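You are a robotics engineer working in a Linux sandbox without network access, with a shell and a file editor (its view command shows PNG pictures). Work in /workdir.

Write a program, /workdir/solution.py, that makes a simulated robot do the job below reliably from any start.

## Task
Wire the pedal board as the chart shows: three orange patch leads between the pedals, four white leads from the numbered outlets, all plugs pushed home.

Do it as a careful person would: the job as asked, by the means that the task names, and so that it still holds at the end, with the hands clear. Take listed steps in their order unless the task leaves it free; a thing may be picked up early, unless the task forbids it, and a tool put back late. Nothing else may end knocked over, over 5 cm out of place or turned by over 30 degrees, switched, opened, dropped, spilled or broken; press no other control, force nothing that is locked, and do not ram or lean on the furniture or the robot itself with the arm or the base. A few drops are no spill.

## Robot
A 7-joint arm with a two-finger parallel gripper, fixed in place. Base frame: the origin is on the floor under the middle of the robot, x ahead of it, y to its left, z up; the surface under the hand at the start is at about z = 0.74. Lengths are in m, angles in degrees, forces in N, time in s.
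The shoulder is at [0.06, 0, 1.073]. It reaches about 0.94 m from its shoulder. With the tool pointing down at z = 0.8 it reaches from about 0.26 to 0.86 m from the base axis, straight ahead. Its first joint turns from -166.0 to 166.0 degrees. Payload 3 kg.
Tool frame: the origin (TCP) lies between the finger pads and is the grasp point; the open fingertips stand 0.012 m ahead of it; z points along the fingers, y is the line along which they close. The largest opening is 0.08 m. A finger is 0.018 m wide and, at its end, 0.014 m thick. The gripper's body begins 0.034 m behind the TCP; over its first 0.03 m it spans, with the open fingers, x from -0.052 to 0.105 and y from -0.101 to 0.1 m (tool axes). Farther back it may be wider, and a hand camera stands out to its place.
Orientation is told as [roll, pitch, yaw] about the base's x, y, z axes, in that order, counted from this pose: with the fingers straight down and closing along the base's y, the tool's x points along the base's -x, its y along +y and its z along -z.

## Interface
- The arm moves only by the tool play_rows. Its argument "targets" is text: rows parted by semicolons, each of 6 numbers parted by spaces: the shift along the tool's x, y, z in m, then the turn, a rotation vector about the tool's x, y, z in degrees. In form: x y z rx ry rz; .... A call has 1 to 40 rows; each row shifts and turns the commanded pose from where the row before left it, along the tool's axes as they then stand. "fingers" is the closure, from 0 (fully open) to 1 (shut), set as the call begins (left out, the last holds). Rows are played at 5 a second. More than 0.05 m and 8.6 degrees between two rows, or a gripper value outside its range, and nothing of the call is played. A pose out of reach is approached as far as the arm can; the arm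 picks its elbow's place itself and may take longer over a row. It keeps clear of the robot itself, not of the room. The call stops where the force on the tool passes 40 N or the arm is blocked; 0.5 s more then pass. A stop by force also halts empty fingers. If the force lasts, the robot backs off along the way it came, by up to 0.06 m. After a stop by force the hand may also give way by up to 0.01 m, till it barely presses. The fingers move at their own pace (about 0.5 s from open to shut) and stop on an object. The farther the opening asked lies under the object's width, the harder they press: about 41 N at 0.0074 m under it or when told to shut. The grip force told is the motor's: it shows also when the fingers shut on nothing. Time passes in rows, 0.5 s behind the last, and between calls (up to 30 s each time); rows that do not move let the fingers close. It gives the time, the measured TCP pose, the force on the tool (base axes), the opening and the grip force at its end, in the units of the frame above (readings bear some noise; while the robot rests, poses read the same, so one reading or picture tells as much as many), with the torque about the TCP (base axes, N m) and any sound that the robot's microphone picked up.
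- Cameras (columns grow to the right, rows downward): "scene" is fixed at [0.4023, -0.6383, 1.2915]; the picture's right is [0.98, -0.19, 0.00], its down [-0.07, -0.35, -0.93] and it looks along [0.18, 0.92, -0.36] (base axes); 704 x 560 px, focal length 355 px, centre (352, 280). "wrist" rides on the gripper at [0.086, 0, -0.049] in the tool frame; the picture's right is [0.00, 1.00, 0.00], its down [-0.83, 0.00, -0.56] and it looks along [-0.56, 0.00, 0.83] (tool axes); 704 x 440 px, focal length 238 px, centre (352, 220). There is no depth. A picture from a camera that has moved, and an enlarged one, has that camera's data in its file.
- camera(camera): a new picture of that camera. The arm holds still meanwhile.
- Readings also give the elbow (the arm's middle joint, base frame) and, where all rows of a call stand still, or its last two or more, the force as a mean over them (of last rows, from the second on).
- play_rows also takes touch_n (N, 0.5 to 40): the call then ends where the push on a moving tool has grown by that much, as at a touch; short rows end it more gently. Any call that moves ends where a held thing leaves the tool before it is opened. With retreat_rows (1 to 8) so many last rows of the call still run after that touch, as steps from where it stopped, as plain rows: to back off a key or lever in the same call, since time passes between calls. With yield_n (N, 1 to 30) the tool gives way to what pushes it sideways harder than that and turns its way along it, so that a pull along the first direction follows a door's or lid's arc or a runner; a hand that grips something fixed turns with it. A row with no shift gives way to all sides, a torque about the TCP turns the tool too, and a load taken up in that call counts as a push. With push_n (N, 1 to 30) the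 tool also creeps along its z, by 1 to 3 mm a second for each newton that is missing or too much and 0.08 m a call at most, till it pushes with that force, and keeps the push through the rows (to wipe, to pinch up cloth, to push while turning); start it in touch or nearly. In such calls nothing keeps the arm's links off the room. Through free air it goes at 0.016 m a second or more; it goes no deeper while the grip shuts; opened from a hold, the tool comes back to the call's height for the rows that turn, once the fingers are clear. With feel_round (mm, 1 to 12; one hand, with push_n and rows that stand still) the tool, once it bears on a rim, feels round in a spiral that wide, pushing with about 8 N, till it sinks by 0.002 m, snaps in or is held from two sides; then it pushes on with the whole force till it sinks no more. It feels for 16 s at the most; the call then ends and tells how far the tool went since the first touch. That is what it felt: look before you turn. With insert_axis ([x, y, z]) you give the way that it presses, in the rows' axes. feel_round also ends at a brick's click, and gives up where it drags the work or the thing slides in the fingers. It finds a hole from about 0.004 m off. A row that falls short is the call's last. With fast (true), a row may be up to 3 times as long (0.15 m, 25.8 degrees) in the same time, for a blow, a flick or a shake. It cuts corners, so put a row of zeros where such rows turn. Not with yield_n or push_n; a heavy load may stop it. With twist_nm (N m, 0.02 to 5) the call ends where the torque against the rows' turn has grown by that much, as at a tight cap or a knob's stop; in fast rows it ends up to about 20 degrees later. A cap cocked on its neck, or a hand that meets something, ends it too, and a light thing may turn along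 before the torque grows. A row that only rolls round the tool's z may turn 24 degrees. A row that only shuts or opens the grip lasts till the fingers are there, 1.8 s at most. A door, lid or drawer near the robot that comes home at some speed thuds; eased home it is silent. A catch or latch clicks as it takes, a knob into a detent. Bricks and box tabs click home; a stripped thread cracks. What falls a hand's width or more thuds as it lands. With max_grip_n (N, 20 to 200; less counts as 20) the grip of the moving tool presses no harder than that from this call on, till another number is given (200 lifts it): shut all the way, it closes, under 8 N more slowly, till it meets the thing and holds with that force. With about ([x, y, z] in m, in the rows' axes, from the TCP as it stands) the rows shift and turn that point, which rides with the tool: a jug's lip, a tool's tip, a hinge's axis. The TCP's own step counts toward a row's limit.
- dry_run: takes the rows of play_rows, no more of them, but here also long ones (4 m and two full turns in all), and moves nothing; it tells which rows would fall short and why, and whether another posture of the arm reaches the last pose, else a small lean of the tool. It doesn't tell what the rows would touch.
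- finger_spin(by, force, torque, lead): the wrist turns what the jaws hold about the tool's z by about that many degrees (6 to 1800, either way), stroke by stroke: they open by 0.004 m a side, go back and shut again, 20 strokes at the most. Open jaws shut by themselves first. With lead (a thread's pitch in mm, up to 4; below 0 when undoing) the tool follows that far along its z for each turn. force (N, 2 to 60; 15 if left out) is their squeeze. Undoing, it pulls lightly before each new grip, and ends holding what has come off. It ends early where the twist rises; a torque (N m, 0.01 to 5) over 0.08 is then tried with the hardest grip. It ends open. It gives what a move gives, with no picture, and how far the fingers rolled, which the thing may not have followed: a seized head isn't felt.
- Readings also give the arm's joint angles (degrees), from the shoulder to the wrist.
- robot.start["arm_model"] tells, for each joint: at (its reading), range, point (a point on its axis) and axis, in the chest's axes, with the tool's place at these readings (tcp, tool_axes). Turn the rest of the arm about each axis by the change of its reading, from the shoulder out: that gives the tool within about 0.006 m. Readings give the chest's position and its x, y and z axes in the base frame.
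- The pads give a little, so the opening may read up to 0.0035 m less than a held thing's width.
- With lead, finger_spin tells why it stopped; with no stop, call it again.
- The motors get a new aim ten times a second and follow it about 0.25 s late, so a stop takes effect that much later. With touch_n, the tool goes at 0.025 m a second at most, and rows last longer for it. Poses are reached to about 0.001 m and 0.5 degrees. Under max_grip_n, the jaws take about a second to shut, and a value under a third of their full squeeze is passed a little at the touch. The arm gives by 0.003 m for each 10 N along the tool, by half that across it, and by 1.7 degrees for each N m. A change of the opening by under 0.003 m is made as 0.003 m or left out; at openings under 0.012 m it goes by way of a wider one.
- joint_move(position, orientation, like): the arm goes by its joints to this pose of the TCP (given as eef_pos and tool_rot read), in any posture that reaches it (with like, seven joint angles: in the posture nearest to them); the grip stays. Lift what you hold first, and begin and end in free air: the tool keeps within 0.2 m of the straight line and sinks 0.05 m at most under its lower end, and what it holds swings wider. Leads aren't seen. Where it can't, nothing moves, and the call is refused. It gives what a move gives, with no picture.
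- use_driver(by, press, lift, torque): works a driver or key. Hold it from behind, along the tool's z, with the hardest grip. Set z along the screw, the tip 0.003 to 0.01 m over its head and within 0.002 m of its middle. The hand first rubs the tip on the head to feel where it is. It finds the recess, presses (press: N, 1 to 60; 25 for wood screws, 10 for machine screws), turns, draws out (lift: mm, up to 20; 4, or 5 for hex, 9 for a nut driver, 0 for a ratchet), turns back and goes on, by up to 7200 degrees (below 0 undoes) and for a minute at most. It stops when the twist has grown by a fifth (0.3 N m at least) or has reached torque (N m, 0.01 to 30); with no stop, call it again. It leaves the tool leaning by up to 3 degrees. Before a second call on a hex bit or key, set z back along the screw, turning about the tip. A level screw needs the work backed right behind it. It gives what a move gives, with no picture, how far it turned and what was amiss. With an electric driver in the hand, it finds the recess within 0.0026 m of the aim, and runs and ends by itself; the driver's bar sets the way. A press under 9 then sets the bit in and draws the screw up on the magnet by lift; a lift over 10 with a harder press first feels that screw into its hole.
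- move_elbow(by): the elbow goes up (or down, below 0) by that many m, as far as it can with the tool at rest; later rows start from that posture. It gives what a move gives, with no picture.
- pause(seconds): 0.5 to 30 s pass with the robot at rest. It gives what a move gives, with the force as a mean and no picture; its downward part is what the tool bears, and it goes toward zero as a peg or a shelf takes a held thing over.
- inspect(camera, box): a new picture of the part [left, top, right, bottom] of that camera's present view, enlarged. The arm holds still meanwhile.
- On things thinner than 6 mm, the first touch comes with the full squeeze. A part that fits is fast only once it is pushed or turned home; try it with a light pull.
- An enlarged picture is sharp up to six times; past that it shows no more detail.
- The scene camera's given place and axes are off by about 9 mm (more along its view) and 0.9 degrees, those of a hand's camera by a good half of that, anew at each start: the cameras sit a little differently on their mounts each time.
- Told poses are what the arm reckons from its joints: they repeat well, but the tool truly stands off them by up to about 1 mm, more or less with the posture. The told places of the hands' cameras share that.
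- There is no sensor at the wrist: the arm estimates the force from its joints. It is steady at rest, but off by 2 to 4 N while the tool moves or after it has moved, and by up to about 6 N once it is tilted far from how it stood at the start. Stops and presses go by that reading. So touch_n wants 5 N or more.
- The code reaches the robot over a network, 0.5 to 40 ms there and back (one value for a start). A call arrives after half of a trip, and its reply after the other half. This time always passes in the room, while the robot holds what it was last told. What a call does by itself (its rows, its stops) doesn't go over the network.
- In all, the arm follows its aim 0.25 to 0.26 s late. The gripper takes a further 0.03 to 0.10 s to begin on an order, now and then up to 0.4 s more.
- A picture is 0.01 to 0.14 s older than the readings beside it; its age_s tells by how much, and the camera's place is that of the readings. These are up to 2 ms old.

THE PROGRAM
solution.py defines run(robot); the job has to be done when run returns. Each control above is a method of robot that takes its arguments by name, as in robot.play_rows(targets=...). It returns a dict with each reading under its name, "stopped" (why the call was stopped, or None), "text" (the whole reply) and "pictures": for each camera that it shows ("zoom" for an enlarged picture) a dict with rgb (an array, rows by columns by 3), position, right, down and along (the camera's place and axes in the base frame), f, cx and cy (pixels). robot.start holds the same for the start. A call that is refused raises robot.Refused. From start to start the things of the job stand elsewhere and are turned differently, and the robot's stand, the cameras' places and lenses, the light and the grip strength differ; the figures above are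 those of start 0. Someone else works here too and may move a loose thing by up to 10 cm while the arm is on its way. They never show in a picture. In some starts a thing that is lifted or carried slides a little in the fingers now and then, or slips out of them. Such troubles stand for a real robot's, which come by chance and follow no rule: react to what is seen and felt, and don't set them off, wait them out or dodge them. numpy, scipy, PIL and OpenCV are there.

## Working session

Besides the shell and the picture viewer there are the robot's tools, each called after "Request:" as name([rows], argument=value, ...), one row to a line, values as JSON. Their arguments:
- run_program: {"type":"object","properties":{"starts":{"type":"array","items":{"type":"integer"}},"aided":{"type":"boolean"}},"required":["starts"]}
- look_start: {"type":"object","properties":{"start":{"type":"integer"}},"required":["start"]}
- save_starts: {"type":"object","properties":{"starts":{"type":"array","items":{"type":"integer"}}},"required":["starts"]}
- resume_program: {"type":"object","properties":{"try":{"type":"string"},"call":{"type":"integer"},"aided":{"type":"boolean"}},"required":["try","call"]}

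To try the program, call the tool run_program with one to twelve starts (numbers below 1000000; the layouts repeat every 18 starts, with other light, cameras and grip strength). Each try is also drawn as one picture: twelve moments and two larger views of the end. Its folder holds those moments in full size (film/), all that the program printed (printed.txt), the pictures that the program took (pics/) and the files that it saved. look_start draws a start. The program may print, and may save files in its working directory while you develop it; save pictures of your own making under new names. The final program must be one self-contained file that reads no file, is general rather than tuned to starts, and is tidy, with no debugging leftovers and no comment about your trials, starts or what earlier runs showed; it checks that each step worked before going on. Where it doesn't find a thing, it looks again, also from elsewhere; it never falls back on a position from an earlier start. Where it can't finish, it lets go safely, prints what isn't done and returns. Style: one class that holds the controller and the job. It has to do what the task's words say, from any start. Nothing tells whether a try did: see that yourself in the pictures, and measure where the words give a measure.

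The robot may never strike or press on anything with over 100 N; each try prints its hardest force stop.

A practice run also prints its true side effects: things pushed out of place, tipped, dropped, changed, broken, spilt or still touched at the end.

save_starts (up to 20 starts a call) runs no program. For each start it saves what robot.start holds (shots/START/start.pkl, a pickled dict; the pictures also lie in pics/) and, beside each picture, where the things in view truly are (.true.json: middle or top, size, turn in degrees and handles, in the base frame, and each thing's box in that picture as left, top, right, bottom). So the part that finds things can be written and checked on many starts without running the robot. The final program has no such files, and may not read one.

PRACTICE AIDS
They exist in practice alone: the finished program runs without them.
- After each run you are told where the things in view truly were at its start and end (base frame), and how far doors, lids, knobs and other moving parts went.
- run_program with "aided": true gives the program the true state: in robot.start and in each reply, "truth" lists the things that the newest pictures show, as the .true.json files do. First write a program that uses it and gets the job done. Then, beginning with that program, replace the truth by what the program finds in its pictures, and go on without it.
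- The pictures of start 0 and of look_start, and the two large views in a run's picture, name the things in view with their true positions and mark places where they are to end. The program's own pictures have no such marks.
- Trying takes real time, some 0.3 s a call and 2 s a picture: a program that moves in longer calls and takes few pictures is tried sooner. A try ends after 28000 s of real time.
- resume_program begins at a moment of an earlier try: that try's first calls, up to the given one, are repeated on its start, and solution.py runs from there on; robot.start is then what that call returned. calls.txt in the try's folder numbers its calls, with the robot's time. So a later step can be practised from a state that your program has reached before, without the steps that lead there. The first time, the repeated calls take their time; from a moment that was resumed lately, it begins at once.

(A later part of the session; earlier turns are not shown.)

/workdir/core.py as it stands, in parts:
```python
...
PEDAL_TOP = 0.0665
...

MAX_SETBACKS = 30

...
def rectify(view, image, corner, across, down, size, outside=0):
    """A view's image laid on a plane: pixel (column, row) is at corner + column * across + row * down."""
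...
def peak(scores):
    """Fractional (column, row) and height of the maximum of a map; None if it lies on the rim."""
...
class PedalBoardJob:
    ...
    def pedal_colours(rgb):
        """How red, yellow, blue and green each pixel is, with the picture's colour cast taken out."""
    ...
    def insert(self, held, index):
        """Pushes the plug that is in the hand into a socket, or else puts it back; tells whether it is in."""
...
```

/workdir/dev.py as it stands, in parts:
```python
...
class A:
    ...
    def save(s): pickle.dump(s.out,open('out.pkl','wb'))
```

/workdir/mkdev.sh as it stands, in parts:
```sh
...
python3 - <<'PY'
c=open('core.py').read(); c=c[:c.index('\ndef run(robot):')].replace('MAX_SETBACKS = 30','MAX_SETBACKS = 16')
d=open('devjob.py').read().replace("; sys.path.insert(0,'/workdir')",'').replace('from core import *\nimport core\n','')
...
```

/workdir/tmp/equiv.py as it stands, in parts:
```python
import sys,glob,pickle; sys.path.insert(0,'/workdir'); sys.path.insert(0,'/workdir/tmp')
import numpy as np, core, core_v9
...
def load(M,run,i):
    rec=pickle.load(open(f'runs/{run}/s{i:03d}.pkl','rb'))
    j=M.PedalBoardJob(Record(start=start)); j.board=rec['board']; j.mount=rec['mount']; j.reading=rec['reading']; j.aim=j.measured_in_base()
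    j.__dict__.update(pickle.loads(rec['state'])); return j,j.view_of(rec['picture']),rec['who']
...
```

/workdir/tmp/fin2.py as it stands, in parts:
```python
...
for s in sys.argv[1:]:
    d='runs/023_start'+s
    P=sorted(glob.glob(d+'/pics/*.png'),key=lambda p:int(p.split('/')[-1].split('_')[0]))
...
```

```bash
cd /workdir && cat > tmp/hist.py <<'E'
import sys,glob,json,cv2,numpy as np; sys.path.insert(0,'/workdir')
from PIL import Image
from core import rectify,Record,PEDAL_TOP,peak,turn,PedalBoardJob as J
def pics(d): return sorted(glob.glob(d+'/pics/*.png'),key=lambda p:int(p.split('/')[-1].split('_')[0]))
def view(p):
    c=json.load(open(p[:-3]+'json')); return Record(rgb=np.array(Image.open(p).convert('RGB')),at=np.array(c['position']),axes=np.column_stack([c['right'],c['down'],c['along']]),f=c['f'],centre=np.array([c['cx'],c['cy']])-.5)
def overviews(d):
    W=[p for p in pics(d) if 'wrist' in p]; return [p for p in W if json.load(open(p[:-3]+'json'))['position'][2]>1.1]
if __name__=='__main__':
  for d in sorted(glob.glob('runs/023_*')):
    O=overviews(d); V=[view(p) for p in O]; v0=V[1]
    same=[v for v in V[1:] if np.linalg.norm(v.at-v0.at)<0.06]
    r=v0.axes[:,0]*[1,1,0]; r/=np.linalg.norm(r); f=np.cross([0,0,1.],r); c=np.r_[v0.at[:2],0.74+PEDAL_TOP]-0.4*r-0.1*f
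    S=[rectify(v,v.rgb,c,0.001*r,-0.001*f,(800,260)) for v in (same[0],same[-1])]
    out=[]
    for k in (0,3):
        m=[cv2.morphologyEx((J.pedal_colours(s)[...,k]>0.5).astype(np.uint8),cv2.MORPH_CLOSE,np.ones((15,15))) for s in S]
        n,lab,st,cen=cv2.connectedComponentsWithStats(m[0]); best=max(range(1,n),key=lambda i:st[i,4]*(abs(abs(cen[i,0]-400)-240)<50)); x,y=cen[best].astype(int)
        T=S[0][y-25:y+35,x-40:x+40]; R=cv2.matchTemplate(S[1][max(y-65,0):y+75,x-80:x+80],T,cv2.TM_CCOEFF_NORMED); p=peak(R)
        out.append(None if p is None else ((p[0]-[40,y-25-max(y-65,0)]).round(1).tolist(),round(float(p[1]),2)))
    print(d[-3:],'overviews',len(same),'pedal shift mm',out)
E
python3 tmp/hist.py
cat > tmp/seq.py <<'E'
import sys; sys.path.insert(0,'/workdir/tmp')
from hist import *
d='runs/023_start'+sys.argv[1]; O=overviews(d); v0=view(O[1]); O=[p for p in O[1:] if np.linalg.norm(view(p).at-v0.at)<0.06]
t=[]
for p in O:
    im=cv2.resize(view(p).rgb[60:290,160:544],None,fx=0.68,fy=0.68,interpolation=cv2.INTER_AREA); cv2.putText(im,p.split('/')[-1].split('_')[0],(3,14),0,0.5,(255,255,0),1); t.append(im)
while len(t)%6: t.append(t[0]*0)
Image.fromarray(np.vstack([np.hstack(t[i:i+6]) for i in range(0,len(t),6)])).save(sys.argv[2])
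E
python3 tmp/seq.py 130 tmp/a.png; python3 tmp/seq.py 131 tmp/b.png
```

```text
128 overviews 16 pedal shift mm [([-0.2, -0.5], 0.96), ([1.7, -0.6], 0.97)]Traceback (most recent call last):
  File "/workdir/tmp/hist.py", line 19, in <module>
    T=S[0][y-25:y+35,x-40:x+40]; R=cv2.matchTemplate(S[1][max(y-65,0):y+75,x-80:x+80],T,cv2.TM_CCOEFF_NORMED); p=peak(R)
                                   ~~~~~~~~~~~~~~~~~^^^^^^^^^^^^^^^^^^^^^^^^^^^^^^^^^^^^^^^^^^^^^^^^^^^^^^^^^
cv2.error: OpenCV(4.12.0) /io/opencv/modules/imgproc/src/templmatch.cpp:587: error: (-215:Assertion failed) corr.rows <= img.rows + templ.rows - 1 && corr.cols <= img.cols + templ.cols - 1 in function 'crossCorr'
```

View /workdir/tmp/a.png

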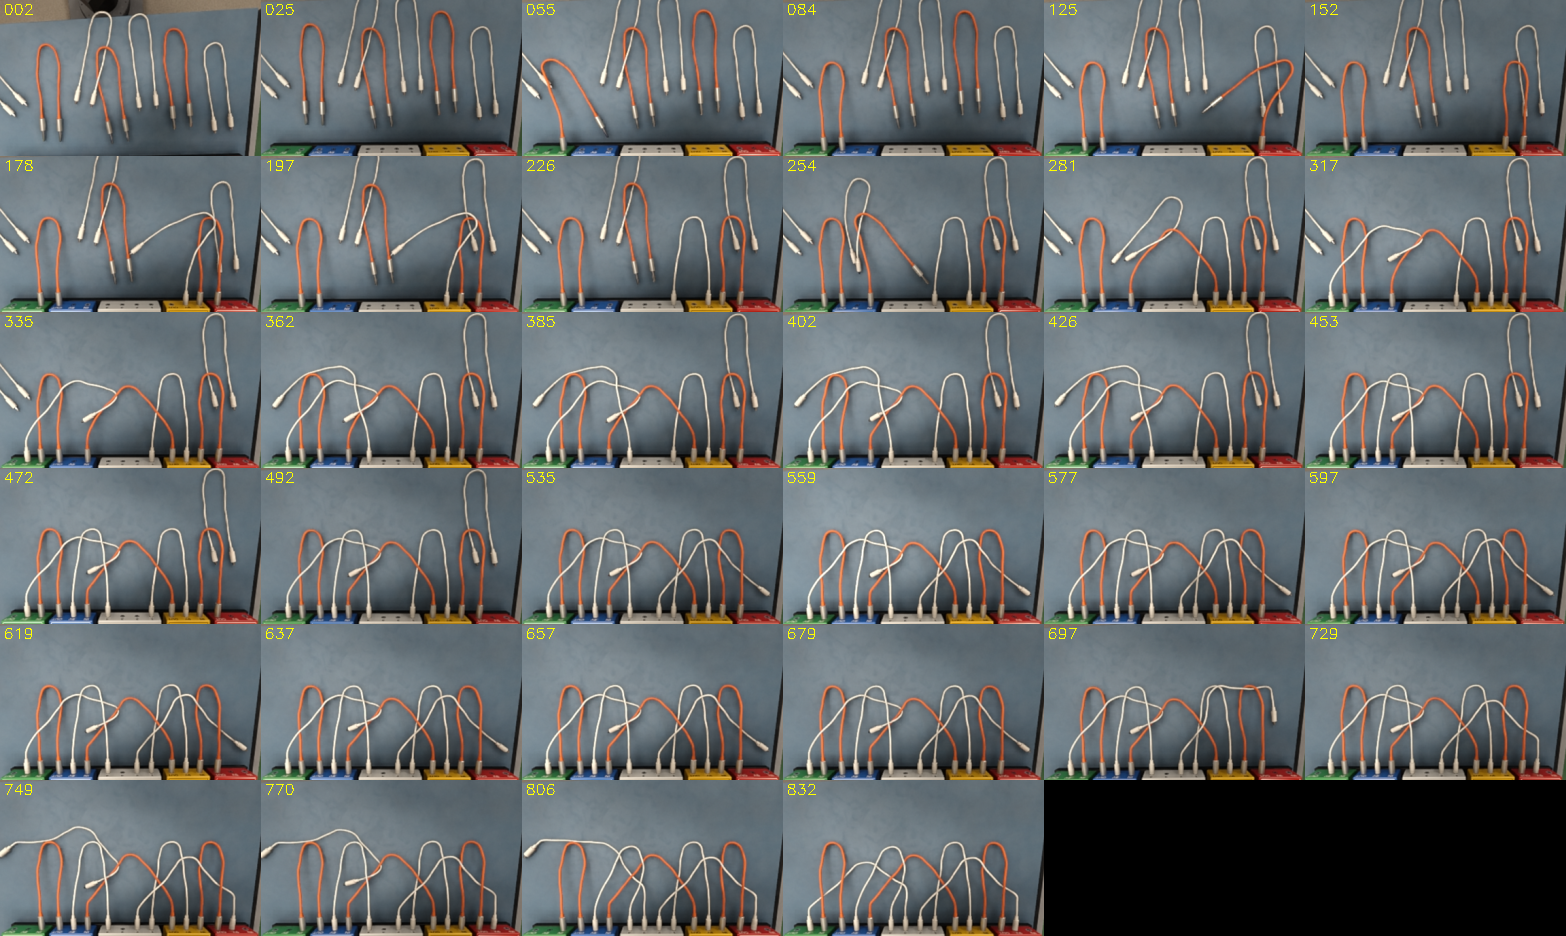

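View /workdir/tmp/b.png

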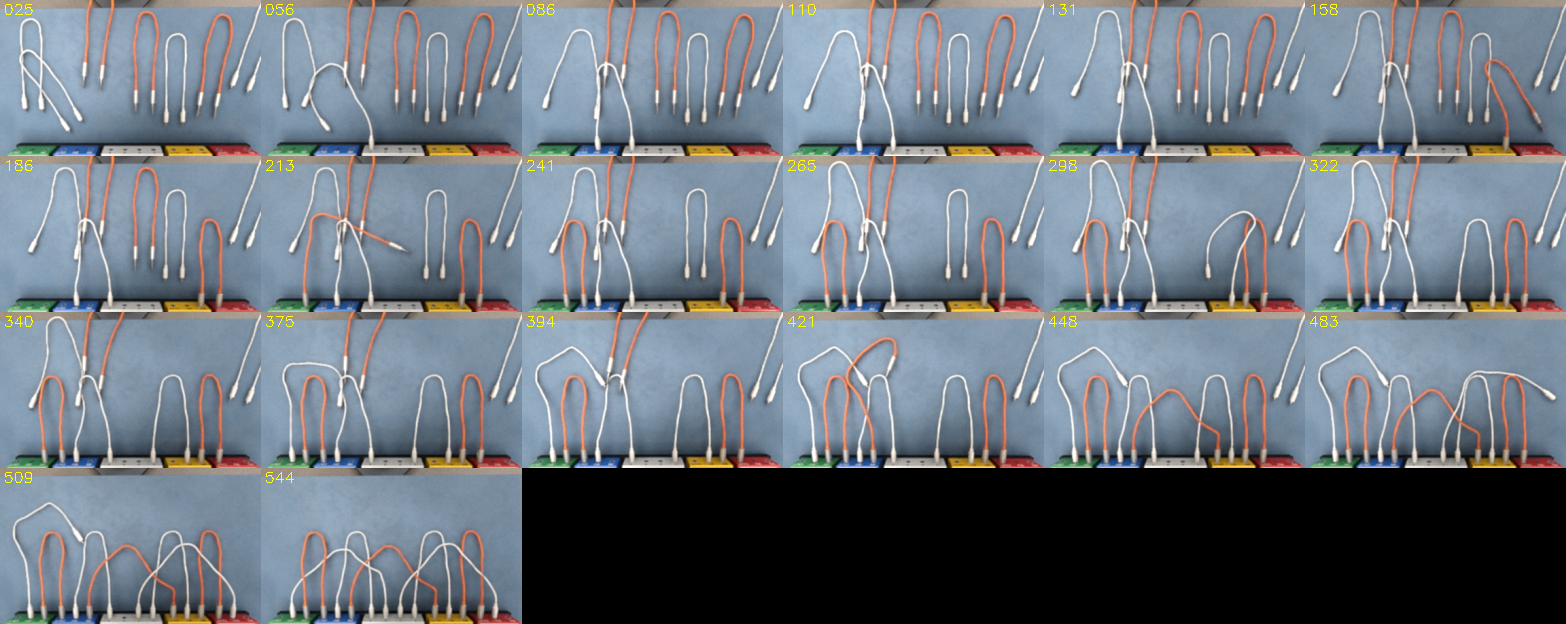

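```bash
cd /workdir && ls runs/023_start130/pics | grep png | sort -n | awk -F_ '$1>=535 && $1<=730' | tr '\n' ' '; cat > tmp/pp.py <<'E'
import sys; sys.path.insert(0,'/workdir/tmp')
from hist import *
d='runs/023_start'+sys.argv[1]; a,b=int(sys.argv[2]),int(sys.argv[3]); t=[]
P=[p for p in pics(d) if a<=int(p.split('/')[-1].split('_')[0])<=b]
for p in P:
    v=view(p)
    if v.at[2]>1.1: continue
    im=cv2.resize(v.rgb,(390,244),interpolation=cv2.INTER_AREA); cv2.putText(im,p.split('/')[-1][:-4]+' z%.0f'%((v.at[2]-.74)*1e3),(3,14),0,0.5,(255,255,0),1); t.append(im)
while len(t)%4: t.append(t[0]*0)
Image.fromarray(np.vstack([np.hstack(t[i:i+4]) for i in range(0,len(t),4)])).save('tmp/a.png')
E
python3 tmp/pp.py 130 535 729
```

```text
535_wrist.png 537_wrist.png 538_zoom.png 539_zoom.png 541_zoom.png 543_zoom.png 559_wrist.png 561_wrist.png 562_zoom.png 563_zoom.png 577_wrist.png 578_zoom.png 579_zoom.png 582_zoom.png 584_zoom.png 597_wrist.png 599_wrist.png 600_zoom.png 601_zoom.png 603_zoom.png 605_zoom.png 619_wrist.png 621_wrist.png 622_zoom.png 623_zoom.png 637_wrist.png 638_zoom.png 639_zoom.png 642_zoom.png 644_zoom.png 657_wrist.png 659_wrist.png 660_zoom.png 661_zoom.png 663_zoom.png 665_zoom.png 679_wrist.png 681_wrist.png 682_zoom.png 683_zoom.png 697_wrist.png 698_zoom.png 699_zoom.png 702_zoom.png 704_zoom.png 713_zoom.png 717_zoom.png 729_wrist.png 730_zoom.png 
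```

View /workdir/tmp/a.png

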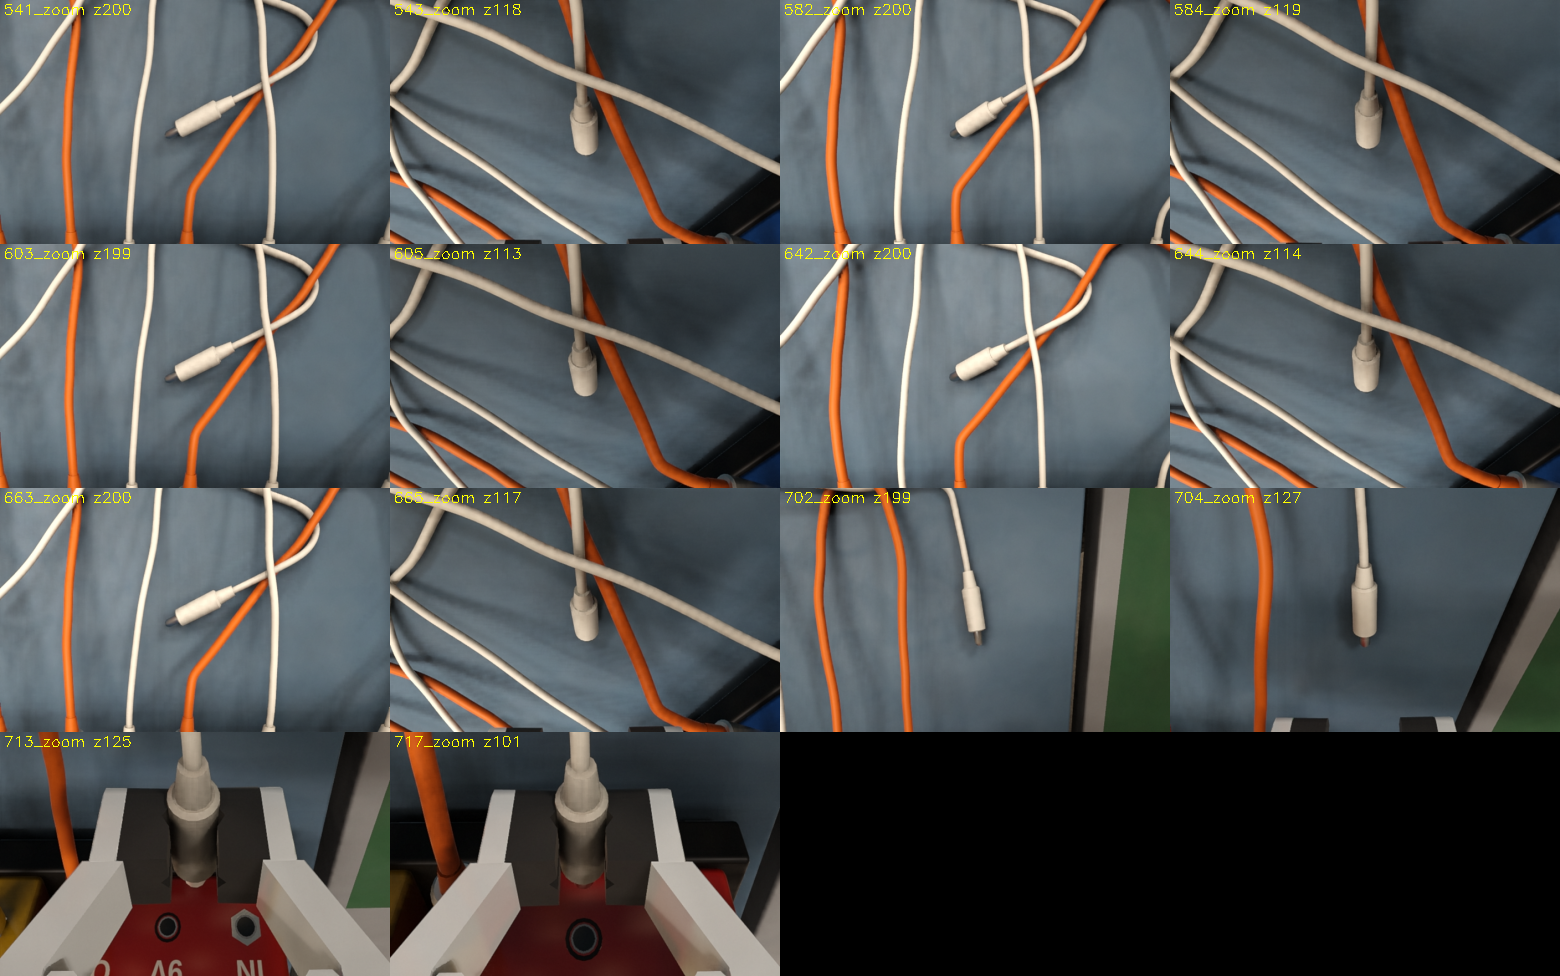

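```bash
cd /workdir && sed -i 's/^MAX_SETBACKS = 30/MAX_SETBACKS = 45/' src/00_head.py && sed -i "s/'MAX_SETBACKS = 30','MAX_SETBACKS = 16'/'MAX_SETBACKS = 45','MAX_SETBACKS = 24'/" mkdev.sh && ./build.sh && cp core.py solution.py && diff solution.py tmp/final_v10.py; cp solution.py tmp/final_v11.py; md5sum solution.py
```

```text
60c60
< MAX_SETBACKS = 45
---
> MAX_SETBACKS = 30
51cac7418c887d18a790c8a7d368a58e  solution.py
```

Request:
run_program(starts=[141,142,143,144,145,146,147,148,149,150,151,154])

```text
start 141: the program ran to its end; ended at 659 s after 432 calls; force stops 0; side effects: none; picture: runs/026_start141/film.png
truly, at the start (base frame, m): power lead middle [0.07, 0.658, 0.742]; patch lead middle [0.029, 0.522, 0.743]; patch plug middle [0.115, 0.61, 0.746], turned 126.0 degrees; patch plug middle [0.14, 0.577, 0.746], turned 126.0 degrees; power lead middle [0.203, 0.563, 0.742]; patch lead middle [0.174, 0.449, 0.744]; patch plug middle [0.256, 0.542, 0.747], turned 129.0 degrees; patch plug middle [0.282, 0.508, 0.746], turned 129.0 degrees; power lead middle [0.284, 0.464, 0.742]; power plug middle [0.349, 0.56, 0.745], turned 130.0 degrees; power plug middle [0.376, 0.528, 0.745], turned 130.0 degrees; patch lead middle [0.32, 0.314, 0.744]; patch plug middle [0.377, 0.423, 0.746], turned 143.0 degrees; patch plug middle [0.411, 0.398, 0.747], turned 141.0 degrees; power lead middle [0.412, 0.339, 0.742]; power plug middle [0.516, 0.387, 0.745], turned 104.0 degrees
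truly, at the end (base frame, m): power lead middle [0.209, 0.63, 0.762]; power plug middle [0.196, 0.777, 0.784], turned 135.0 degrees; power plug middle [0.351, 0.618, 0.784], turned 134.0 degrees; patch lead middle [0.154, 0.66, 0.765]; patch plug middle [0.224, 0.759, 0.784], turned 134.0 degrees; patch plug middle [0.253, 0.729, 0.784], turned 134.0 degrees; power lead middle [0.23, 0.59, 0.758]; power plug middle [0.27, 0.699, 0.784], turned 134.0 degrees; power plug middle [0.327, 0.641, 0.784], turned 135.0 degrees; patch lead middle [0.292, 0.534, 0.766]; patch plug middle [0.299, 0.682, 0.784], turned 135.0 degrees; patch plug middle [0.438, 0.54, 0.784], turned 134.0 degrees; power lead middle [0.358, 0.457, 0.761]; power plug middle [0.399, 0.569, 0.784], turned 135.0 degrees; power plug middle [0.456, 0.512, 0.784], turned 134.0 degrees; patch lead middle [0.414, 0.393, 0.765]
All plugs are home.
FUZZ OUT to DRIVE IN: wired
DRIVE OUT to CHORUS IN: wired
CHORUS OUT to ECHO IN: wired
FUZZ 9V to outlet 2: wired
DRIVE 9V to outlet 1: wired
outlet 3 to ECHO 9V: wired
outlet 4 to CHORUS 9V: wired

start 142: the program ran to its end; ended at 786 s after 492 calls; force stops 0; side effects: none; picture: runs/026_start142/film.png
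truly, at the start (base frame, m): power lead middle [0.084, 0.624, 0.742]; power plug middle [0.136, 0.725, 0.745], turned 142.0 degrees; power plug middle [0.169, 0.699, 0.745], turned 142.0 degrees; patch lead middle [0.122, 0.541, 0.743]; patch plug middle [0.18, 0.649, 0.746], turned 142.0 degrees; patch plug middle [0.213, 0.624, 0.746], turned 142.0 degrees; power lead middle [0.144, 0.463, 0.742]; power plug middle [0.201, 0.562, 0.745], turned 139.0 degrees; power plug middle [0.232, 0.535, 0.745], turned 139.0 degrees; patch lead middle [0.244, 0.413, 0.743]; patch plug middle [0.302, 0.522, 0.746], turned 142.0 degrees; patch plug middle [0.335, 0.496, 0.746], turned 142.0 degrees; power lead middle [0.316, 0.343, 0.742]; power plug middle [0.352, 0.451, 0.745], turned 151.0 degrees; power plug middle [0.389, 0.43, 0.745], turned 151.0 degrees; patch lead middle [0.36, 0.262, 0.743]
truly, at the end (base frame, m): power lead middle [0.206, 0.58, 0.772]; power plug middle [0.193, 0.728, 0.784], turned 136.0 degrees; power plug middle [0.353, 0.572, 0.784], turned 135.0 degrees; patch lead middle [0.153, 0.612, 0.764]; patch plug middle [0.222, 0.71, 0.784], turned 135.0 degrees; patch plug middle [0.252, 0.68, 0.784], turned 136.0 degrees; power lead middle [0.225, 0.545, 0.761]; power plug middle [0.27, 0.652, 0.784], turned 136.0 degrees; power plug middle [0.328, 0.596, 0.784], turned 136.0 degrees; patch lead middle [0.295, 0.486, 0.765]; patch plug middle [0.298, 0.633, 0.784], turned 136.0 degrees; patch plug middle [0.44, 0.496, 0.784], turned 135.0 degrees; power lead middle [0.354, 0.419, 0.762]; power plug middle [0.401, 0.524, 0.784], turned 136.0 degrees; power plug middle [0.459, 0.468, 0.784], turned 136.0 degrees; patch lead middle [0.416, 0.354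, 0.765]
All plugs are home.
FUZZ OUT to DRIVE IN: wired
DRIVE OUT to CHORUS IN: wired
CHORUS OUT to ECHO IN: wired
FUZZ 9V to outlet 2: wired
DRIVE 9V to outlet 1: wired
outlet 3 to ECHO 9V: wired
outlet 4 to CHORUS 9V: wired

start 143: the program ran to its end; ended at 776 s after 485 calls; force stops 1, the hardest at 40 N; side effects: none; picture: runs/026_start143/film.png
truly, at the start (base frame, m): power lead middle [0.17, 0.595, 0.742]; power plug middle [0.264, 0.66, 0.745], turned 114.0 degrees; power plug middle [0.281, 0.622, 0.745], turned 114.0 degrees; patch lead middle [0.278, 0.514, 0.743]; patch plug middle [0.36, 0.607, 0.746], turned 130.0 degrees; patch plug middle [0.386, 0.574, 0.746], turned 128.0 degrees; power lead middle [0.356, 0.495, 0.742]; power plug middle [0.447, 0.565, 0.745], turned 117.0 degrees; power plug middle [0.465, 0.527, 0.745], turned 115.0 degrees; patch lead middle [0.416, 0.362, 0.743]; patch plug middle [0.479, 0.468, 0.746], turned 140.0 degrees; patch plug middle [0.511, 0.441, 0.746], turned 140.0 degrees; power lead middle [0.508, 0.346, 0.742]; power plug middle [0.601, 0.412, 0.745], turned 114.0 degrees; power plug middle [0.619, 0.374, 0.745], turned 114.0 degrees; patch lead middle [0.434, 0.246, 0.743]
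truly, at the end (base frame, m): power lead middle [0.422, 0.524, 0.765]; power plug middle [0.473, 0.63, 0.784], turned 132.0 degrees; power plug middle [0.527, 0.57, 0.784], turned 132.0 degrees; patch lead middle [0.355, 0.594, 0.764]; patch plug middle [0.428, 0.69, 0.784], turned 132.0 degrees; patch plug middle [0.457, 0.659, 0.784], turned 132.0 degrees; power lead middle [0.404, 0.563, 0.768]; power plug middle [0.401, 0.71, 0.784], turned 133.0 degrees; power plug middle [0.549, 0.544, 0.784], turned 131.0 degrees; patch lead middle [0.488, 0.463, 0.765]; patch plug middle [0.501, 0.61, 0.784], turned 132.0 degrees; patch plug middle [0.633, 0.463, 0.784], turned 131.0 degrees; power lead middle [0.543, 0.392, 0.759]; power plug middle [0.595, 0.494, 0.784], turned 132.0 degrees; power plug middle [0.65, 0.433, 0.784], turned 132.0 degrees; patch lead middle [0.606, 0.314, 0.765]
All plugs are home.
FUZZ OUT to DRIVE IN: wired
DRIVE OUT to CHORUS IN: wired
CHORUS OUT to ECHO IN: wired
FUZZ 9V to outlet 2: wired
DRIVE 9V to outlet 1: wired
outlet 3 to ECHO 9V: wired
outlet 4 to CHORUS 9V: wired

start 144: the program ran to its end; ended at 647 s after 429 calls; force stops 0; side effects: none; picture: runs/026_start144/film.png
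truly, at the start (base frame, m): power lead middle [0.075, 0.468, 0.742]; power plug middle [0.14, 0.562, 0.745], turned 135.0 degrees; power plug middle [0.169, 0.532, 0.745], turned 135.0 degrees; patch lead middle [0.136, 0.497, 0.744]; patch plug middle [0.216, 0.591, 0.746], turned 131.0 degrees; patch plug middle [0.242, 0.56, 0.746], turned 129.0 degrees; power lead middle [0.201, 0.424, 0.742]; power plug middle [0.269, 0.52, 0.745], turned 142.0 degrees; power plug middle [0.287, 0.49, 0.745], turned 136.0 degrees; patch lead middle [0.269, 0.395, 0.743]; patch plug middle [0.353, 0.485, 0.746], turned 128.0 degrees; patch plug middle [0.379, 0.452, 0.746], turned 126.0 degrees; power lead middle [0.34, 0.313, 0.742]; power plug middle [0.405, 0.407, 0.745], turned 134.0 degrees; power plug middle [0.435, 0.377, 0.745], turned 134.0 degrees; patch lead middle [0.431, 0.245, 0.743]
truly, at the end (base frame, m): power lead middle [0.292, 0.479, 0.767]; power plug middle [0.33, 0.591, 0.784], turned 139.0 degrees; power plug middle [0.391, 0.538, 0.784], turned 139.0 degrees; patch lead middle [0.219, 0.541, 0.764]; patch plug middle [0.279, 0.647, 0.784], turned 139.0 degrees; patch plug middle [0.311, 0.619, 0.784], turned 139.0 degrees; power lead middle [0.269, 0.518, 0.771]; power plug middle [0.25, 0.663, 0.784], turned 139.0 degrees; power plug middle [0.417, 0.516, 0.784], turned 138.0 degrees; patch lead middle [0.364, 0.429, 0.765]; patch plug middle [0.361, 0.575, 0.784], turned 139.0 degrees; patch plug middle [0.509, 0.445, 0.784], turned 138.0 degrees; power lead middle [0.447, 0.356, 0.776]; power plug middle [0.468, 0.471, 0.784], turned 138.0 degrees; power plug middle [0.529, 0.417, 0.784], turned 138.0 degrees; patch lead middle [0.497,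 0.296, 0.765]
All plugs are home.
FUZZ OUT to DRIVE IN: wired
DRIVE OUT to CHORUS IN: wired
CHORUS OUT to ECHO IN: wired
FUZZ 9V to outlet 2: wired
DRIVE 9V to outlet 1: wired
outlet 3 to ECHO 9V: wired
outlet 4 to CHORUS 9V: wired

start 145: the program ran to its end; ended at 645 s after 451 calls; force stops 0; side effects: none; picture: runs/026_start145/film.png
truly, at the start (base frame, m): power lead middle [-0.024, 0.652, 0.742]; power plug middle [0.049, 0.74, 0.745], turned 130.0 degrees; power plug middle [0.076, 0.708, 0.745], turned 130.0 degrees; patch lead middle [0.094, 0.557, 0.743]; patch plug middle [0.152, 0.666, 0.746], turned 143.0 degrees; patch plug middle [0.185, 0.64, 0.746], turned 143.0 degrees; power lead middle [0.148, 0.524, 0.742]; power plug middle [0.212, 0.618, 0.745], turned 135.0 degrees; power plug middle [0.242, 0.588, 0.745], turned 135.0 degrees; patch lead middle [0.201, 0.46, 0.743]; patch plug middle [0.265, 0.566, 0.746], turned 139.0 degrees; patch plug middle [0.297, 0.539, 0.746], turned 139.0 degrees; power lead middle [0.255, 0.385, 0.742]; power plug middle [0.32, 0.479, 0.745], turned 134.0 degrees; power plug middle [0.35, 0.449, 0.745], turned 134.0 degrees; patch lead middle [0.321, 0.324, 0.743]
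truly, at the end (base frame, m): power lead middle [0.179, 0.64, 0.767]; power plug middle [0.175, 0.789, 0.784], turned 131.0 degrees; power plug middle [0.323, 0.622, 0.784], turned 131.0 degrees; patch lead middle [0.126, 0.676, 0.765]; patch plug middle [0.203, 0.769, 0.784], turned 132.0 degrees; patch plug middle [0.231, 0.738, 0.784], turned 132.0 degrees; power lead middle [0.194, 0.603, 0.762]; power plug middle [0.247, 0.707, 0.784], turned 131.0 degrees; power plug middle [0.301, 0.647, 0.784], turned 131.0 degrees; patch lead middle [0.259, 0.543, 0.764]; patch plug middle [0.275, 0.688, 0.784], turned 132.0 degrees; patch plug middle [0.406, 0.54, 0.784], turned 131.0 degrees; power lead middle [0.348, 0.451, 0.768]; power plug middle [0.346, 0.596, 0.784], turned 132.0 degrees; power plug middle [0.494, 0.43, 0.784], turned 131.0 degrees; patch lead middle [0.374, 0.396, 0.764]
All plugs are home.
FUZZ OUT to DRIVE IN: wired
DRIVE OUT to CHORUS IN: wired
CHORUS OUT to ECHO IN: wired
FUZZ 9V to outlet 2: wired
DRIVE 9V to outlet 1: wired
outlet 3 to ECHO 9V: wired
outlet 4 to CHORUS 9V: wired

start 146: the program ran to its end; ended at 593 s after 403 calls; force stops 0; side effects: none; picture: runs/026_start146/film.png
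truly, at the start (base frame, m): power lead middle [0.061, 0.696, 0.742]; power plug middle [0.124, 0.791, 0.745], turned 136.0 degrees; power plug middle [0.154, 0.762, 0.745], turned 136.0 degrees; patch lead middle [0.12, 0.558, 0.743]; patch plug middle [0.153, 0.677, 0.746], turned 155.0 degrees; patch plug middle [0.191, 0.658, 0.746], turned 155.0 degrees; power lead middle [0.194, 0.554, 0.742]; power plug middle [0.248, 0.655, 0.745], turned 141.0 degrees; power plug middle [0.28, 0.628, 0.745], turned 141.0 degrees; patch lead middle [0.211, 0.478, 0.743]; patch plug middle [0.28, 0.58, 0.746], turned 136.0 degrees; patch plug middle [0.311, 0.551, 0.746], turned 136.0 degrees; power lead middle [0.309, 0.432, 0.742]; power plug middle [0.381, 0.521, 0.745], turned 130.0 degrees; power plug middle [0.408, 0.489, 0.745], turned 130.0 degrees; patch lead middle [0.337, 0.36, 0.743]
truly, at the end (base frame, m): power lead middle [0.248, 0.604, 0.765]; power plug middle [0.288, 0.714, 0.784], turned 138.0 degrees; power plug middle [0.349, 0.66, 0.784], turned 138.0 degrees; patch lead middle [0.173, 0.666, 0.764]; patch plug middle [0.237, 0.768, 0.784], turned 138.0 degrees; patch plug middle [0.269, 0.741, 0.784], turned 139.0 degrees; power lead middle [0.252, 0.669, 0.779]; power plug middle [0.207, 0.785, 0.784], turned 139.0 degrees; power plug middle [0.374, 0.637, 0.784], turned 140.0 degrees; patch lead middle [0.32, 0.552, 0.765]; patch plug middle [0.318, 0.697, 0.784], turned 139.0 degrees; patch plug middle [0.466, 0.566, 0.784], turned 138.0 degrees; power lead middle [0.419, 0.469, 0.768]; power plug middle [0.399, 0.614, 0.784], turned 140.0 degrees; power plug middle [0.566, 0.467, 0.784], turned 138.0 degrees; patch lead middle [0.449,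 0.421, 0.764]
All plugs are home.
FUZZ OUT to DRIVE IN: wired
DRIVE OUT to CHORUS IN: wired
CHORUS OUT to ECHO IN: wired
FUZZ 9V to outlet 2: wired
DRIVE 9V to outlet 1: wired
outlet 3 to ECHO 9V: wired
outlet 4 to CHORUS 9V: wired

start 147: the program ran to its end; ended at 634 s after 478 calls; force stops 0; side effects: none; picture: runs/026_start147/film.png
truly, at the start (base frame, m): power lead middle [0.085, 0.568, 0.742]; power plug middle [0.131, 0.673, 0.745], turned 146.0 degrees; power plug middle [0.165, 0.649, 0.745], turned 146.0 degrees; patch lead middle [0.173, 0.522, 0.743]; patch plug middle [0.251, 0.618, 0.746], turned 131.0 degrees; patch plug middle [0.279, 0.586, 0.746], turned 131.0 degrees; power lead middle [0.227, 0.457, 0.742]; power plug middle [0.29, 0.553, 0.745], turned 136.0 degrees; power plug middle [0.32, 0.523, 0.745], turned 136.0 degrees; patch lead middle [0.294, 0.348, 0.745]; patch plug middle [0.324, 0.466, 0.746], turned 157.0 degrees; patch plug middle [0.357, 0.455, 0.747], turned 155.0 degrees; power lead middle [0.34, 0.355, 0.742]; power plug middle [0.424, 0.435, 0.745], turned 124.0 degrees; power plug middle [0.443, 0.398, 0.745], turned 125.0 degrees; patch lead middle [0.37, 0.223, 0.743]
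truly, at the end (base frame, m): power lead middle [0.281, 0.505, 0.765]; power plug middle [0.333, 0.609, 0.784], turned 134.0 degrees; power plug middle [0.389, 0.551, 0.784], turned 134.0 degrees; patch lead middle [0.218, 0.568, 0.764]; patch plug middle [0.286, 0.668, 0.784], turned 134.0 degrees; patch plug middle [0.316, 0.638, 0.784], turned 134.0 degrees; power lead middle [0.268, 0.539, 0.769]; power plug middle [0.258, 0.687, 0.784], turned 135.0 degrees; power plug middle [0.413, 0.527, 0.784], turned 133.0 degrees; patch lead middle [0.352, 0.444, 0.768]; patch plug middle [0.361, 0.59, 0.784], turned 134.0 degrees; patch plug middle [0.499, 0.448, 0.784], turned 134.0 degrees; power lead middle [0.403, 0.385, 0.76]; power plug middle [0.46, 0.478, 0.784], turned 134.0 degrees; power plug middle [0.517, 0.419, 0.784], turned 134.0 degrees; patch lead middle [0.471, 0.304, 0.765]
All plugs are home.
FUZZ OUT to DRIVE IN: wired
DRIVE OUT to CHORUS IN: wired
CHORUS OUT to ECHO IN: wired
FUZZ 9V to outlet 2: wired
DRIVE 9V to outlet 1: wired
outlet 3 to ECHO 9V: wired
outlet 4 to CHORUS 9V: wired

start 148: the program ran to its end; ended at 1265 s after 765 calls; force stops 1, the hardest at 40 N; side effects: none; picture: runs/026_start148/film.png
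truly, at the start (base frame, m): power lead middle [0.087, 0.551, 0.742]; power plug middle [0.136, 0.654, 0.745], turned 144.0 degrees; power plug middle [0.17, 0.629, 0.745], turned 144.0 degrees; patch lead middle [0.128, 0.453, 0.743]; patch plug middle [0.189, 0.56, 0.746], turned 141.0 degrees; patch plug middle [0.221, 0.534, 0.746], turned 141.0 degrees; power lead middle [0.163, 0.376, 0.742]; power plug middle [0.221, 0.475, 0.745], turned 139.0 degrees; power plug middle [0.252, 0.447, 0.745], turned 139.0 degrees; patch lead middle [0.262, 0.361, 0.744]; patch plug middle [0.324, 0.468, 0.746], turned 141.0 degrees; patch plug middle [0.356, 0.441, 0.746], turned 142.0 degrees; power lead middle [0.229, 0.292, 0.743]; power plug middle [0.32, 0.358, 0.746], turned 115.0 degrees; power plug middle [0.339, 0.324, 0.745], turned 117.0 degrees; patch lead middle [0.355, 0.249, 0.743]
truly, at the end (base frame, m): power lead middle [0.22, 0.535, 0.764]; power plug middle [0.208, 0.685, 0.784], turned 134.0 degrees; power plug middle [0.361, 0.524, 0.784], turned 133.0 degrees; patch lead middle [0.165, 0.569, 0.763]; patch plug middle [0.236, 0.667, 0.784], turned 133.0 degrees; patch plug middle [0.265, 0.637, 0.784], turned 133.0 degrees; power lead middle [0.224, 0.512, 0.763]; power plug middle [0.282, 0.608, 0.784], turned 133.0 degrees; power plug middle [0.338, 0.549, 0.784], turned 133.0 degrees; patch lead middle [0.299, 0.445, 0.764]; patch plug middle [0.31, 0.588, 0.784], turned 134.0 degrees; patch plug middle [0.445, 0.444, 0.784], turned 133.0 degrees; power lead middle [0.385, 0.365, 0.768]; power plug middle [0.384, 0.498, 0.785], turned 132.0 degrees; power plug middle [0.536, 0.335, 0.784], turned 133.0 degrees; patch lead middle [0.418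, 0.298, 0.764]
All plugs are home.
FUZZ OUT to DRIVE IN: wired
DRIVE OUT to CHORUS IN: wired
CHORUS OUT to ECHO IN: wired
FUZZ 9V to outlet 2: wired
DRIVE 9V to outlet 1: wired
outlet 3 to ECHO 9V: wired
outlet 4 to CHORUS 9V: wired

start 149: the program ran to its end; ended at 931 s after 559 calls; force stops 0; side effects: none; picture: runs/026_start149/film.png
truly, at the start (base frame, m): power lead middle [0.106, 0.61, 0.742]; patch lead middle [0.201, 0.569, 0.743]; patch plug middle [0.28, 0.664, 0.746], turned 130.0 degrees; patch plug middle [0.307, 0.632, 0.746], turned 130.0 degrees; power lead middle [0.298, 0.534, 0.742]; power plug middle [0.36, 0.63, 0.745], turned 136.0 degrees; power plug middle [0.39, 0.601, 0.745], turned 136.0 degrees; patch lead middle [0.313, 0.447, 0.743]; patch plug middle [0.386, 0.547, 0.746], turned 134.0 degrees; patch plug middle [0.415, 0.517, 0.746], turned 134.0 degrees; power lead middle [0.538, 0.33, 0.744]; power plug middle [0.545, 0.441, 0.745], turned 161.0 degrees; power plug middle [0.589, 0.435, 0.745], turned 164.0 degrees; patch lead middle [0.345, 0.328, 0.743]; patch plug middle [0.431, 0.417, 0.746], turned 126.0 degrees; patch plug middle [0.456, 0.383, 0.746], turned 126.0 degrees
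truly, at the end (base frame, m): power lead middle [0.333, 0.603, 0.77]; power plug middle [0.322, 0.75, 0.784], turned 135.0 degrees; power plug middle [0.479, 0.593, 0.784], turned 134.0 degrees; patch lead middle [0.282, 0.632, 0.764]; patch plug middle [0.351, 0.732, 0.784], turned 135.0 degrees; patch plug middle [0.381, 0.703, 0.784], turned 135.0 degrees; power lead middle [0.347, 0.572, 0.763]; power plug middle [0.399, 0.674, 0.784], turned 135.0 degrees; power plug middle [0.455, 0.617, 0.784], turned 135.0 degrees; patch lead middle [0.546, 0.369, 0.765]; patch plug middle [0.614, 0.469, 0.784], turned 135.0 degrees; patch plug middle [0.644, 0.44, 0.784], turned 135.0 degrees; power lead middle [0.489, 0.434, 0.761]; power plug middle [0.529, 0.545, 0.784], turned 135.0 degrees; power plug middle [0.585, 0.487, 0.784], turned 135.0 degrees; patch lead middle [0.421, 0.51, 0.768]
All plugs are home.
FUZZ OUT to DRIVE IN: wired
DRIVE OUT to CHORUS IN: wired
CHORUS OUT to ECHO IN: wired
FUZZ 9V to outlet 2: wired
DRIVE 9V to outlet 1: wired
outlet 3 to ECHO 9V: wired
outlet 4 to CHORUS 9V: wired

start 150: the program ran to its end; ended at 890 s after 495 calls; force stops 0; side effects: none; picture: runs/026_start150/film.png
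truly, at the start (base frame, m): power lead middle [0.087, 0.583, 0.742]; patch lead middle [0.123, 0.578, 0.746]; patch plug middle [0.204, 0.672, 0.746], turned 131.0 degrees; patch plug middle [0.229, 0.64, 0.746], turned 129.0 degrees; power lead middle [0.242, 0.526, 0.742]; power plug middle [0.277, 0.635, 0.745], turned 151.0 degrees; power plug middle [0.314, 0.615, 0.745], turned 151.0 degrees; patch lead middle [0.238, 0.454, 0.745]; patch plug middle [0.322, 0.544, 0.747], turned 131.0 degrees; patch plug middle [0.345, 0.513, 0.746], turned 127.0 degrees; power lead middle [0.302, 0.384, 0.742]; power plug middle [0.368, 0.476, 0.745], turned 134.0 degrees; power plug middle [0.397, 0.446, 0.745], turned 134.0 degrees; patch lead middle [0.396, 0.265, 0.743]; patch plug middle [0.408, 0.387, 0.746], turned 165.0 degrees; patch plug middle [0.448, 0.376, 0.746], turned 165.0 degrees
truly, at the end (base frame, m): power lead middle [0.267, 0.592, 0.772]; power plug middle [0.257, 0.74, 0.784], turned 135.0 degrees; power plug middle [0.413, 0.581, 0.784], turned 134.0 degrees; patch lead middle [0.215, 0.623, 0.764]; patch plug middle [0.285, 0.722, 0.784], turned 135.0 degrees; patch plug middle [0.315, 0.692, 0.784], turned 135.0 degrees; power lead middle [0.284, 0.559, 0.762]; power plug middle [0.333, 0.664, 0.784], turned 135.0 degrees; power plug middle [0.39, 0.606, 0.784], turned 135.0 degrees; patch lead middle [0.354, 0.497, 0.767]; patch plug middle [0.361, 0.645, 0.784], turned 135.0 degrees; patch plug middle [0.5, 0.505, 0.784], turned 134.0 degrees; power lead middle [0.446, 0.413, 0.768]; power plug middle [0.438, 0.558, 0.784], turned 136.0 degrees; power plug middle [0.593, 0.399, 0.784], turned 134.0 degrees; patch lead middle [0.475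, 0.361, 0.765]
All plugs are home.
FUZZ OUT to DRIVE IN: wired
DRIVE OUT to CHORUS IN: wired
CHORUS OUT to ECHO IN: wired
FUZZ 9V to outlet 2: wired
DRIVE 9V to outlet 1: wired
outlet 3 to ECHO 9V: wired
outlet 4 to CHORUS 9V: wired

start 151: the program ran to its end; ended at 1084 s after 632 calls; force stops 0; side effects: none; picture: runs/026_start151/film.png
truly, at the start (base frame, m): power lead middle [0.601, 0.278, 0.742]; power plug middle [0.712, 0.308, 0.745], turned 94.0 degrees; power plug middle [0.715, 0.266, 0.745], turned 94.0 degrees; patch lead middle [0.511, 0.259, 0.744]; patch plug middle [0.633, 0.274, 0.746], turned 87.0 degrees; patch plug middle [0.632, 0.231, 0.746], turned 87.0 degrees; power lead middle [0.627, 0.194, 0.742]; power plug middle [0.741, 0.203, 0.745], turned 84.0 degrees; power plug middle [0.737, 0.161, 0.745], turned 84.0 degrees; patch lead middle [0.542, 0.077, 0.744]; patch plug middle [0.663, 0.102, 0.746], turned 92.0 degrees; patch plug middle [0.664, 0.06, 0.746], turned 91.0 degrees; power lead middle [0.605, 0.039, 0.742]; power plug middle [0.716, 0.013, 0.745], turned 66.0 degrees; power plug middle [0.699, -0.025, 0.745], turned 66.0 degrees; patch lead middle [0.599, -0.11, 0.743]
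truly, at the end (base frame, m): power lead middle [0.675, 0.16, 0.77]; power plug middle [0.768, 0.281, 0.784], turned 92.0 degrees; power plug middle [0.773, 0.058, 0.784], turned 91.0 degrees; patch lead middle [0.659, 0.215, 0.765]; patch plug middle [0.777, 0.248, 0.784], turned 91.0 degrees; patch plug middle [0.778, 0.206, 0.784], turned 91.0 degrees; power lead middle [0.663, 0.13, 0.762]; power plug middle [0.772, 0.173, 0.784], turned 91.0 degrees; power plug middle [0.772, 0.092, 0.784], turned 91.0 degrees; patch lead middle [0.673, 0.037, 0.767]; patch plug middle [0.78, 0.14, 0.784], turned 92.0 degrees; patch plug middle [0.784, -0.057, 0.784], turned 91.0 degrees; power lead middle [0.697, -0.095, 0.763]; power plug middle [0.774, -0.01, 0.784], turned 92.0 degrees; power plug middle [0.777, -0.091, 0.783], turned 89.0 degrees; patch lead middle [0.667, -0.144, 0.764]
All plugs are home.
FUZZ OUT to DRIVE IN: wired
DRIVE OUT to CHORUS IN: wired
CHORUS OUT to ECHO IN: wired
FUZZ 9V to outlet 2: wired
DRIVE 9V to outlet 1: wired
outlet 3 to ECHO 9V: wired
outlet 4 to CHORUS 9V: wired

start 154: the program ran to its end; ended at 794 s after 477 calls; force stops 0; side effects: none; picture: runs/026_start154/film.png
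truly, at the start (base frame, m): power lead middle [0.26, 0.603, 0.742]; power plug middle [0.333, 0.691, 0.745], turned 129.0 degrees; power plug middle [0.36, 0.659, 0.745], turned 129.0 degrees; patch lead middle [0.271, 0.48, 0.743]; patch plug middle [0.338, 0.584, 0.746], turned 138.0 degrees; patch plug middle [0.369, 0.556, 0.746], turned 138.0 degrees; power lead middle [0.39, 0.425, 0.742]; power plug middle [0.434, 0.53, 0.745], turned 146.0 degrees; power plug middle [0.469, 0.507, 0.745], turned 146.0 degrees; patch lead middle [0.404, 0.342, 0.744]; patch plug middle [0.464, 0.449, 0.746], turned 141.0 degrees; patch plug middle [0.497, 0.424, 0.746], turned 139.0 degrees; power lead middle [0.469, 0.397, 0.742]; power plug middle [0.517, 0.501, 0.745], turned 144.0 degrees; power plug middle [0.551, 0.476, 0.745], turned 144.0 degrees; patch lead middle [0.553, 0.278, 0.743]
truly, at the end (base frame, m): power lead middle [0.399, 0.539, 0.766]; power plug middle [0.383, 0.685, 0.784], turned 136.0 degrees; power plug middle [0.544, 0.531, 0.784], turned 135.0 degrees; patch lead middle [0.345, 0.566, 0.765]; patch plug middle [0.411, 0.667, 0.784], turned 136.0 degrees; patch plug middle [0.442, 0.639, 0.784], turned 136.0 degrees; power lead middle [0.416, 0.502, 0.762]; power plug middle [0.461, 0.61, 0.784], turned 136.0 degrees; power plug middle [0.519, 0.555, 0.784], turned 136.0 degrees; patch lead middle [0.5, 0.438, 0.769]; patch plug middle [0.49, 0.593, 0.784], turned 137.0 degrees; patch plug middle [0.632, 0.455, 0.784], turned 137.0 degrees; power lead middle [0.574, 0.39, 0.773]; power plug middle [0.568, 0.508, 0.784], turned 136.0 degrees; power plug middle [0.729, 0.353, 0.784], turned 135.0 degrees; patch lead middle [0.614, 0.309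, 0.764]
All plugs are home.
FUZZ OUT to DRIVE IN: wired
DRIVE OUT to CHORUS IN: wired
CHORUS OUT to ECHO IN: wired
FUZZ 9V to outlet 2: wired
DRIVE 9V to outlet 1: wired
outlet 3 to ECHO 9V: wired
outlet 4 to CHORUS 9V: wired
```

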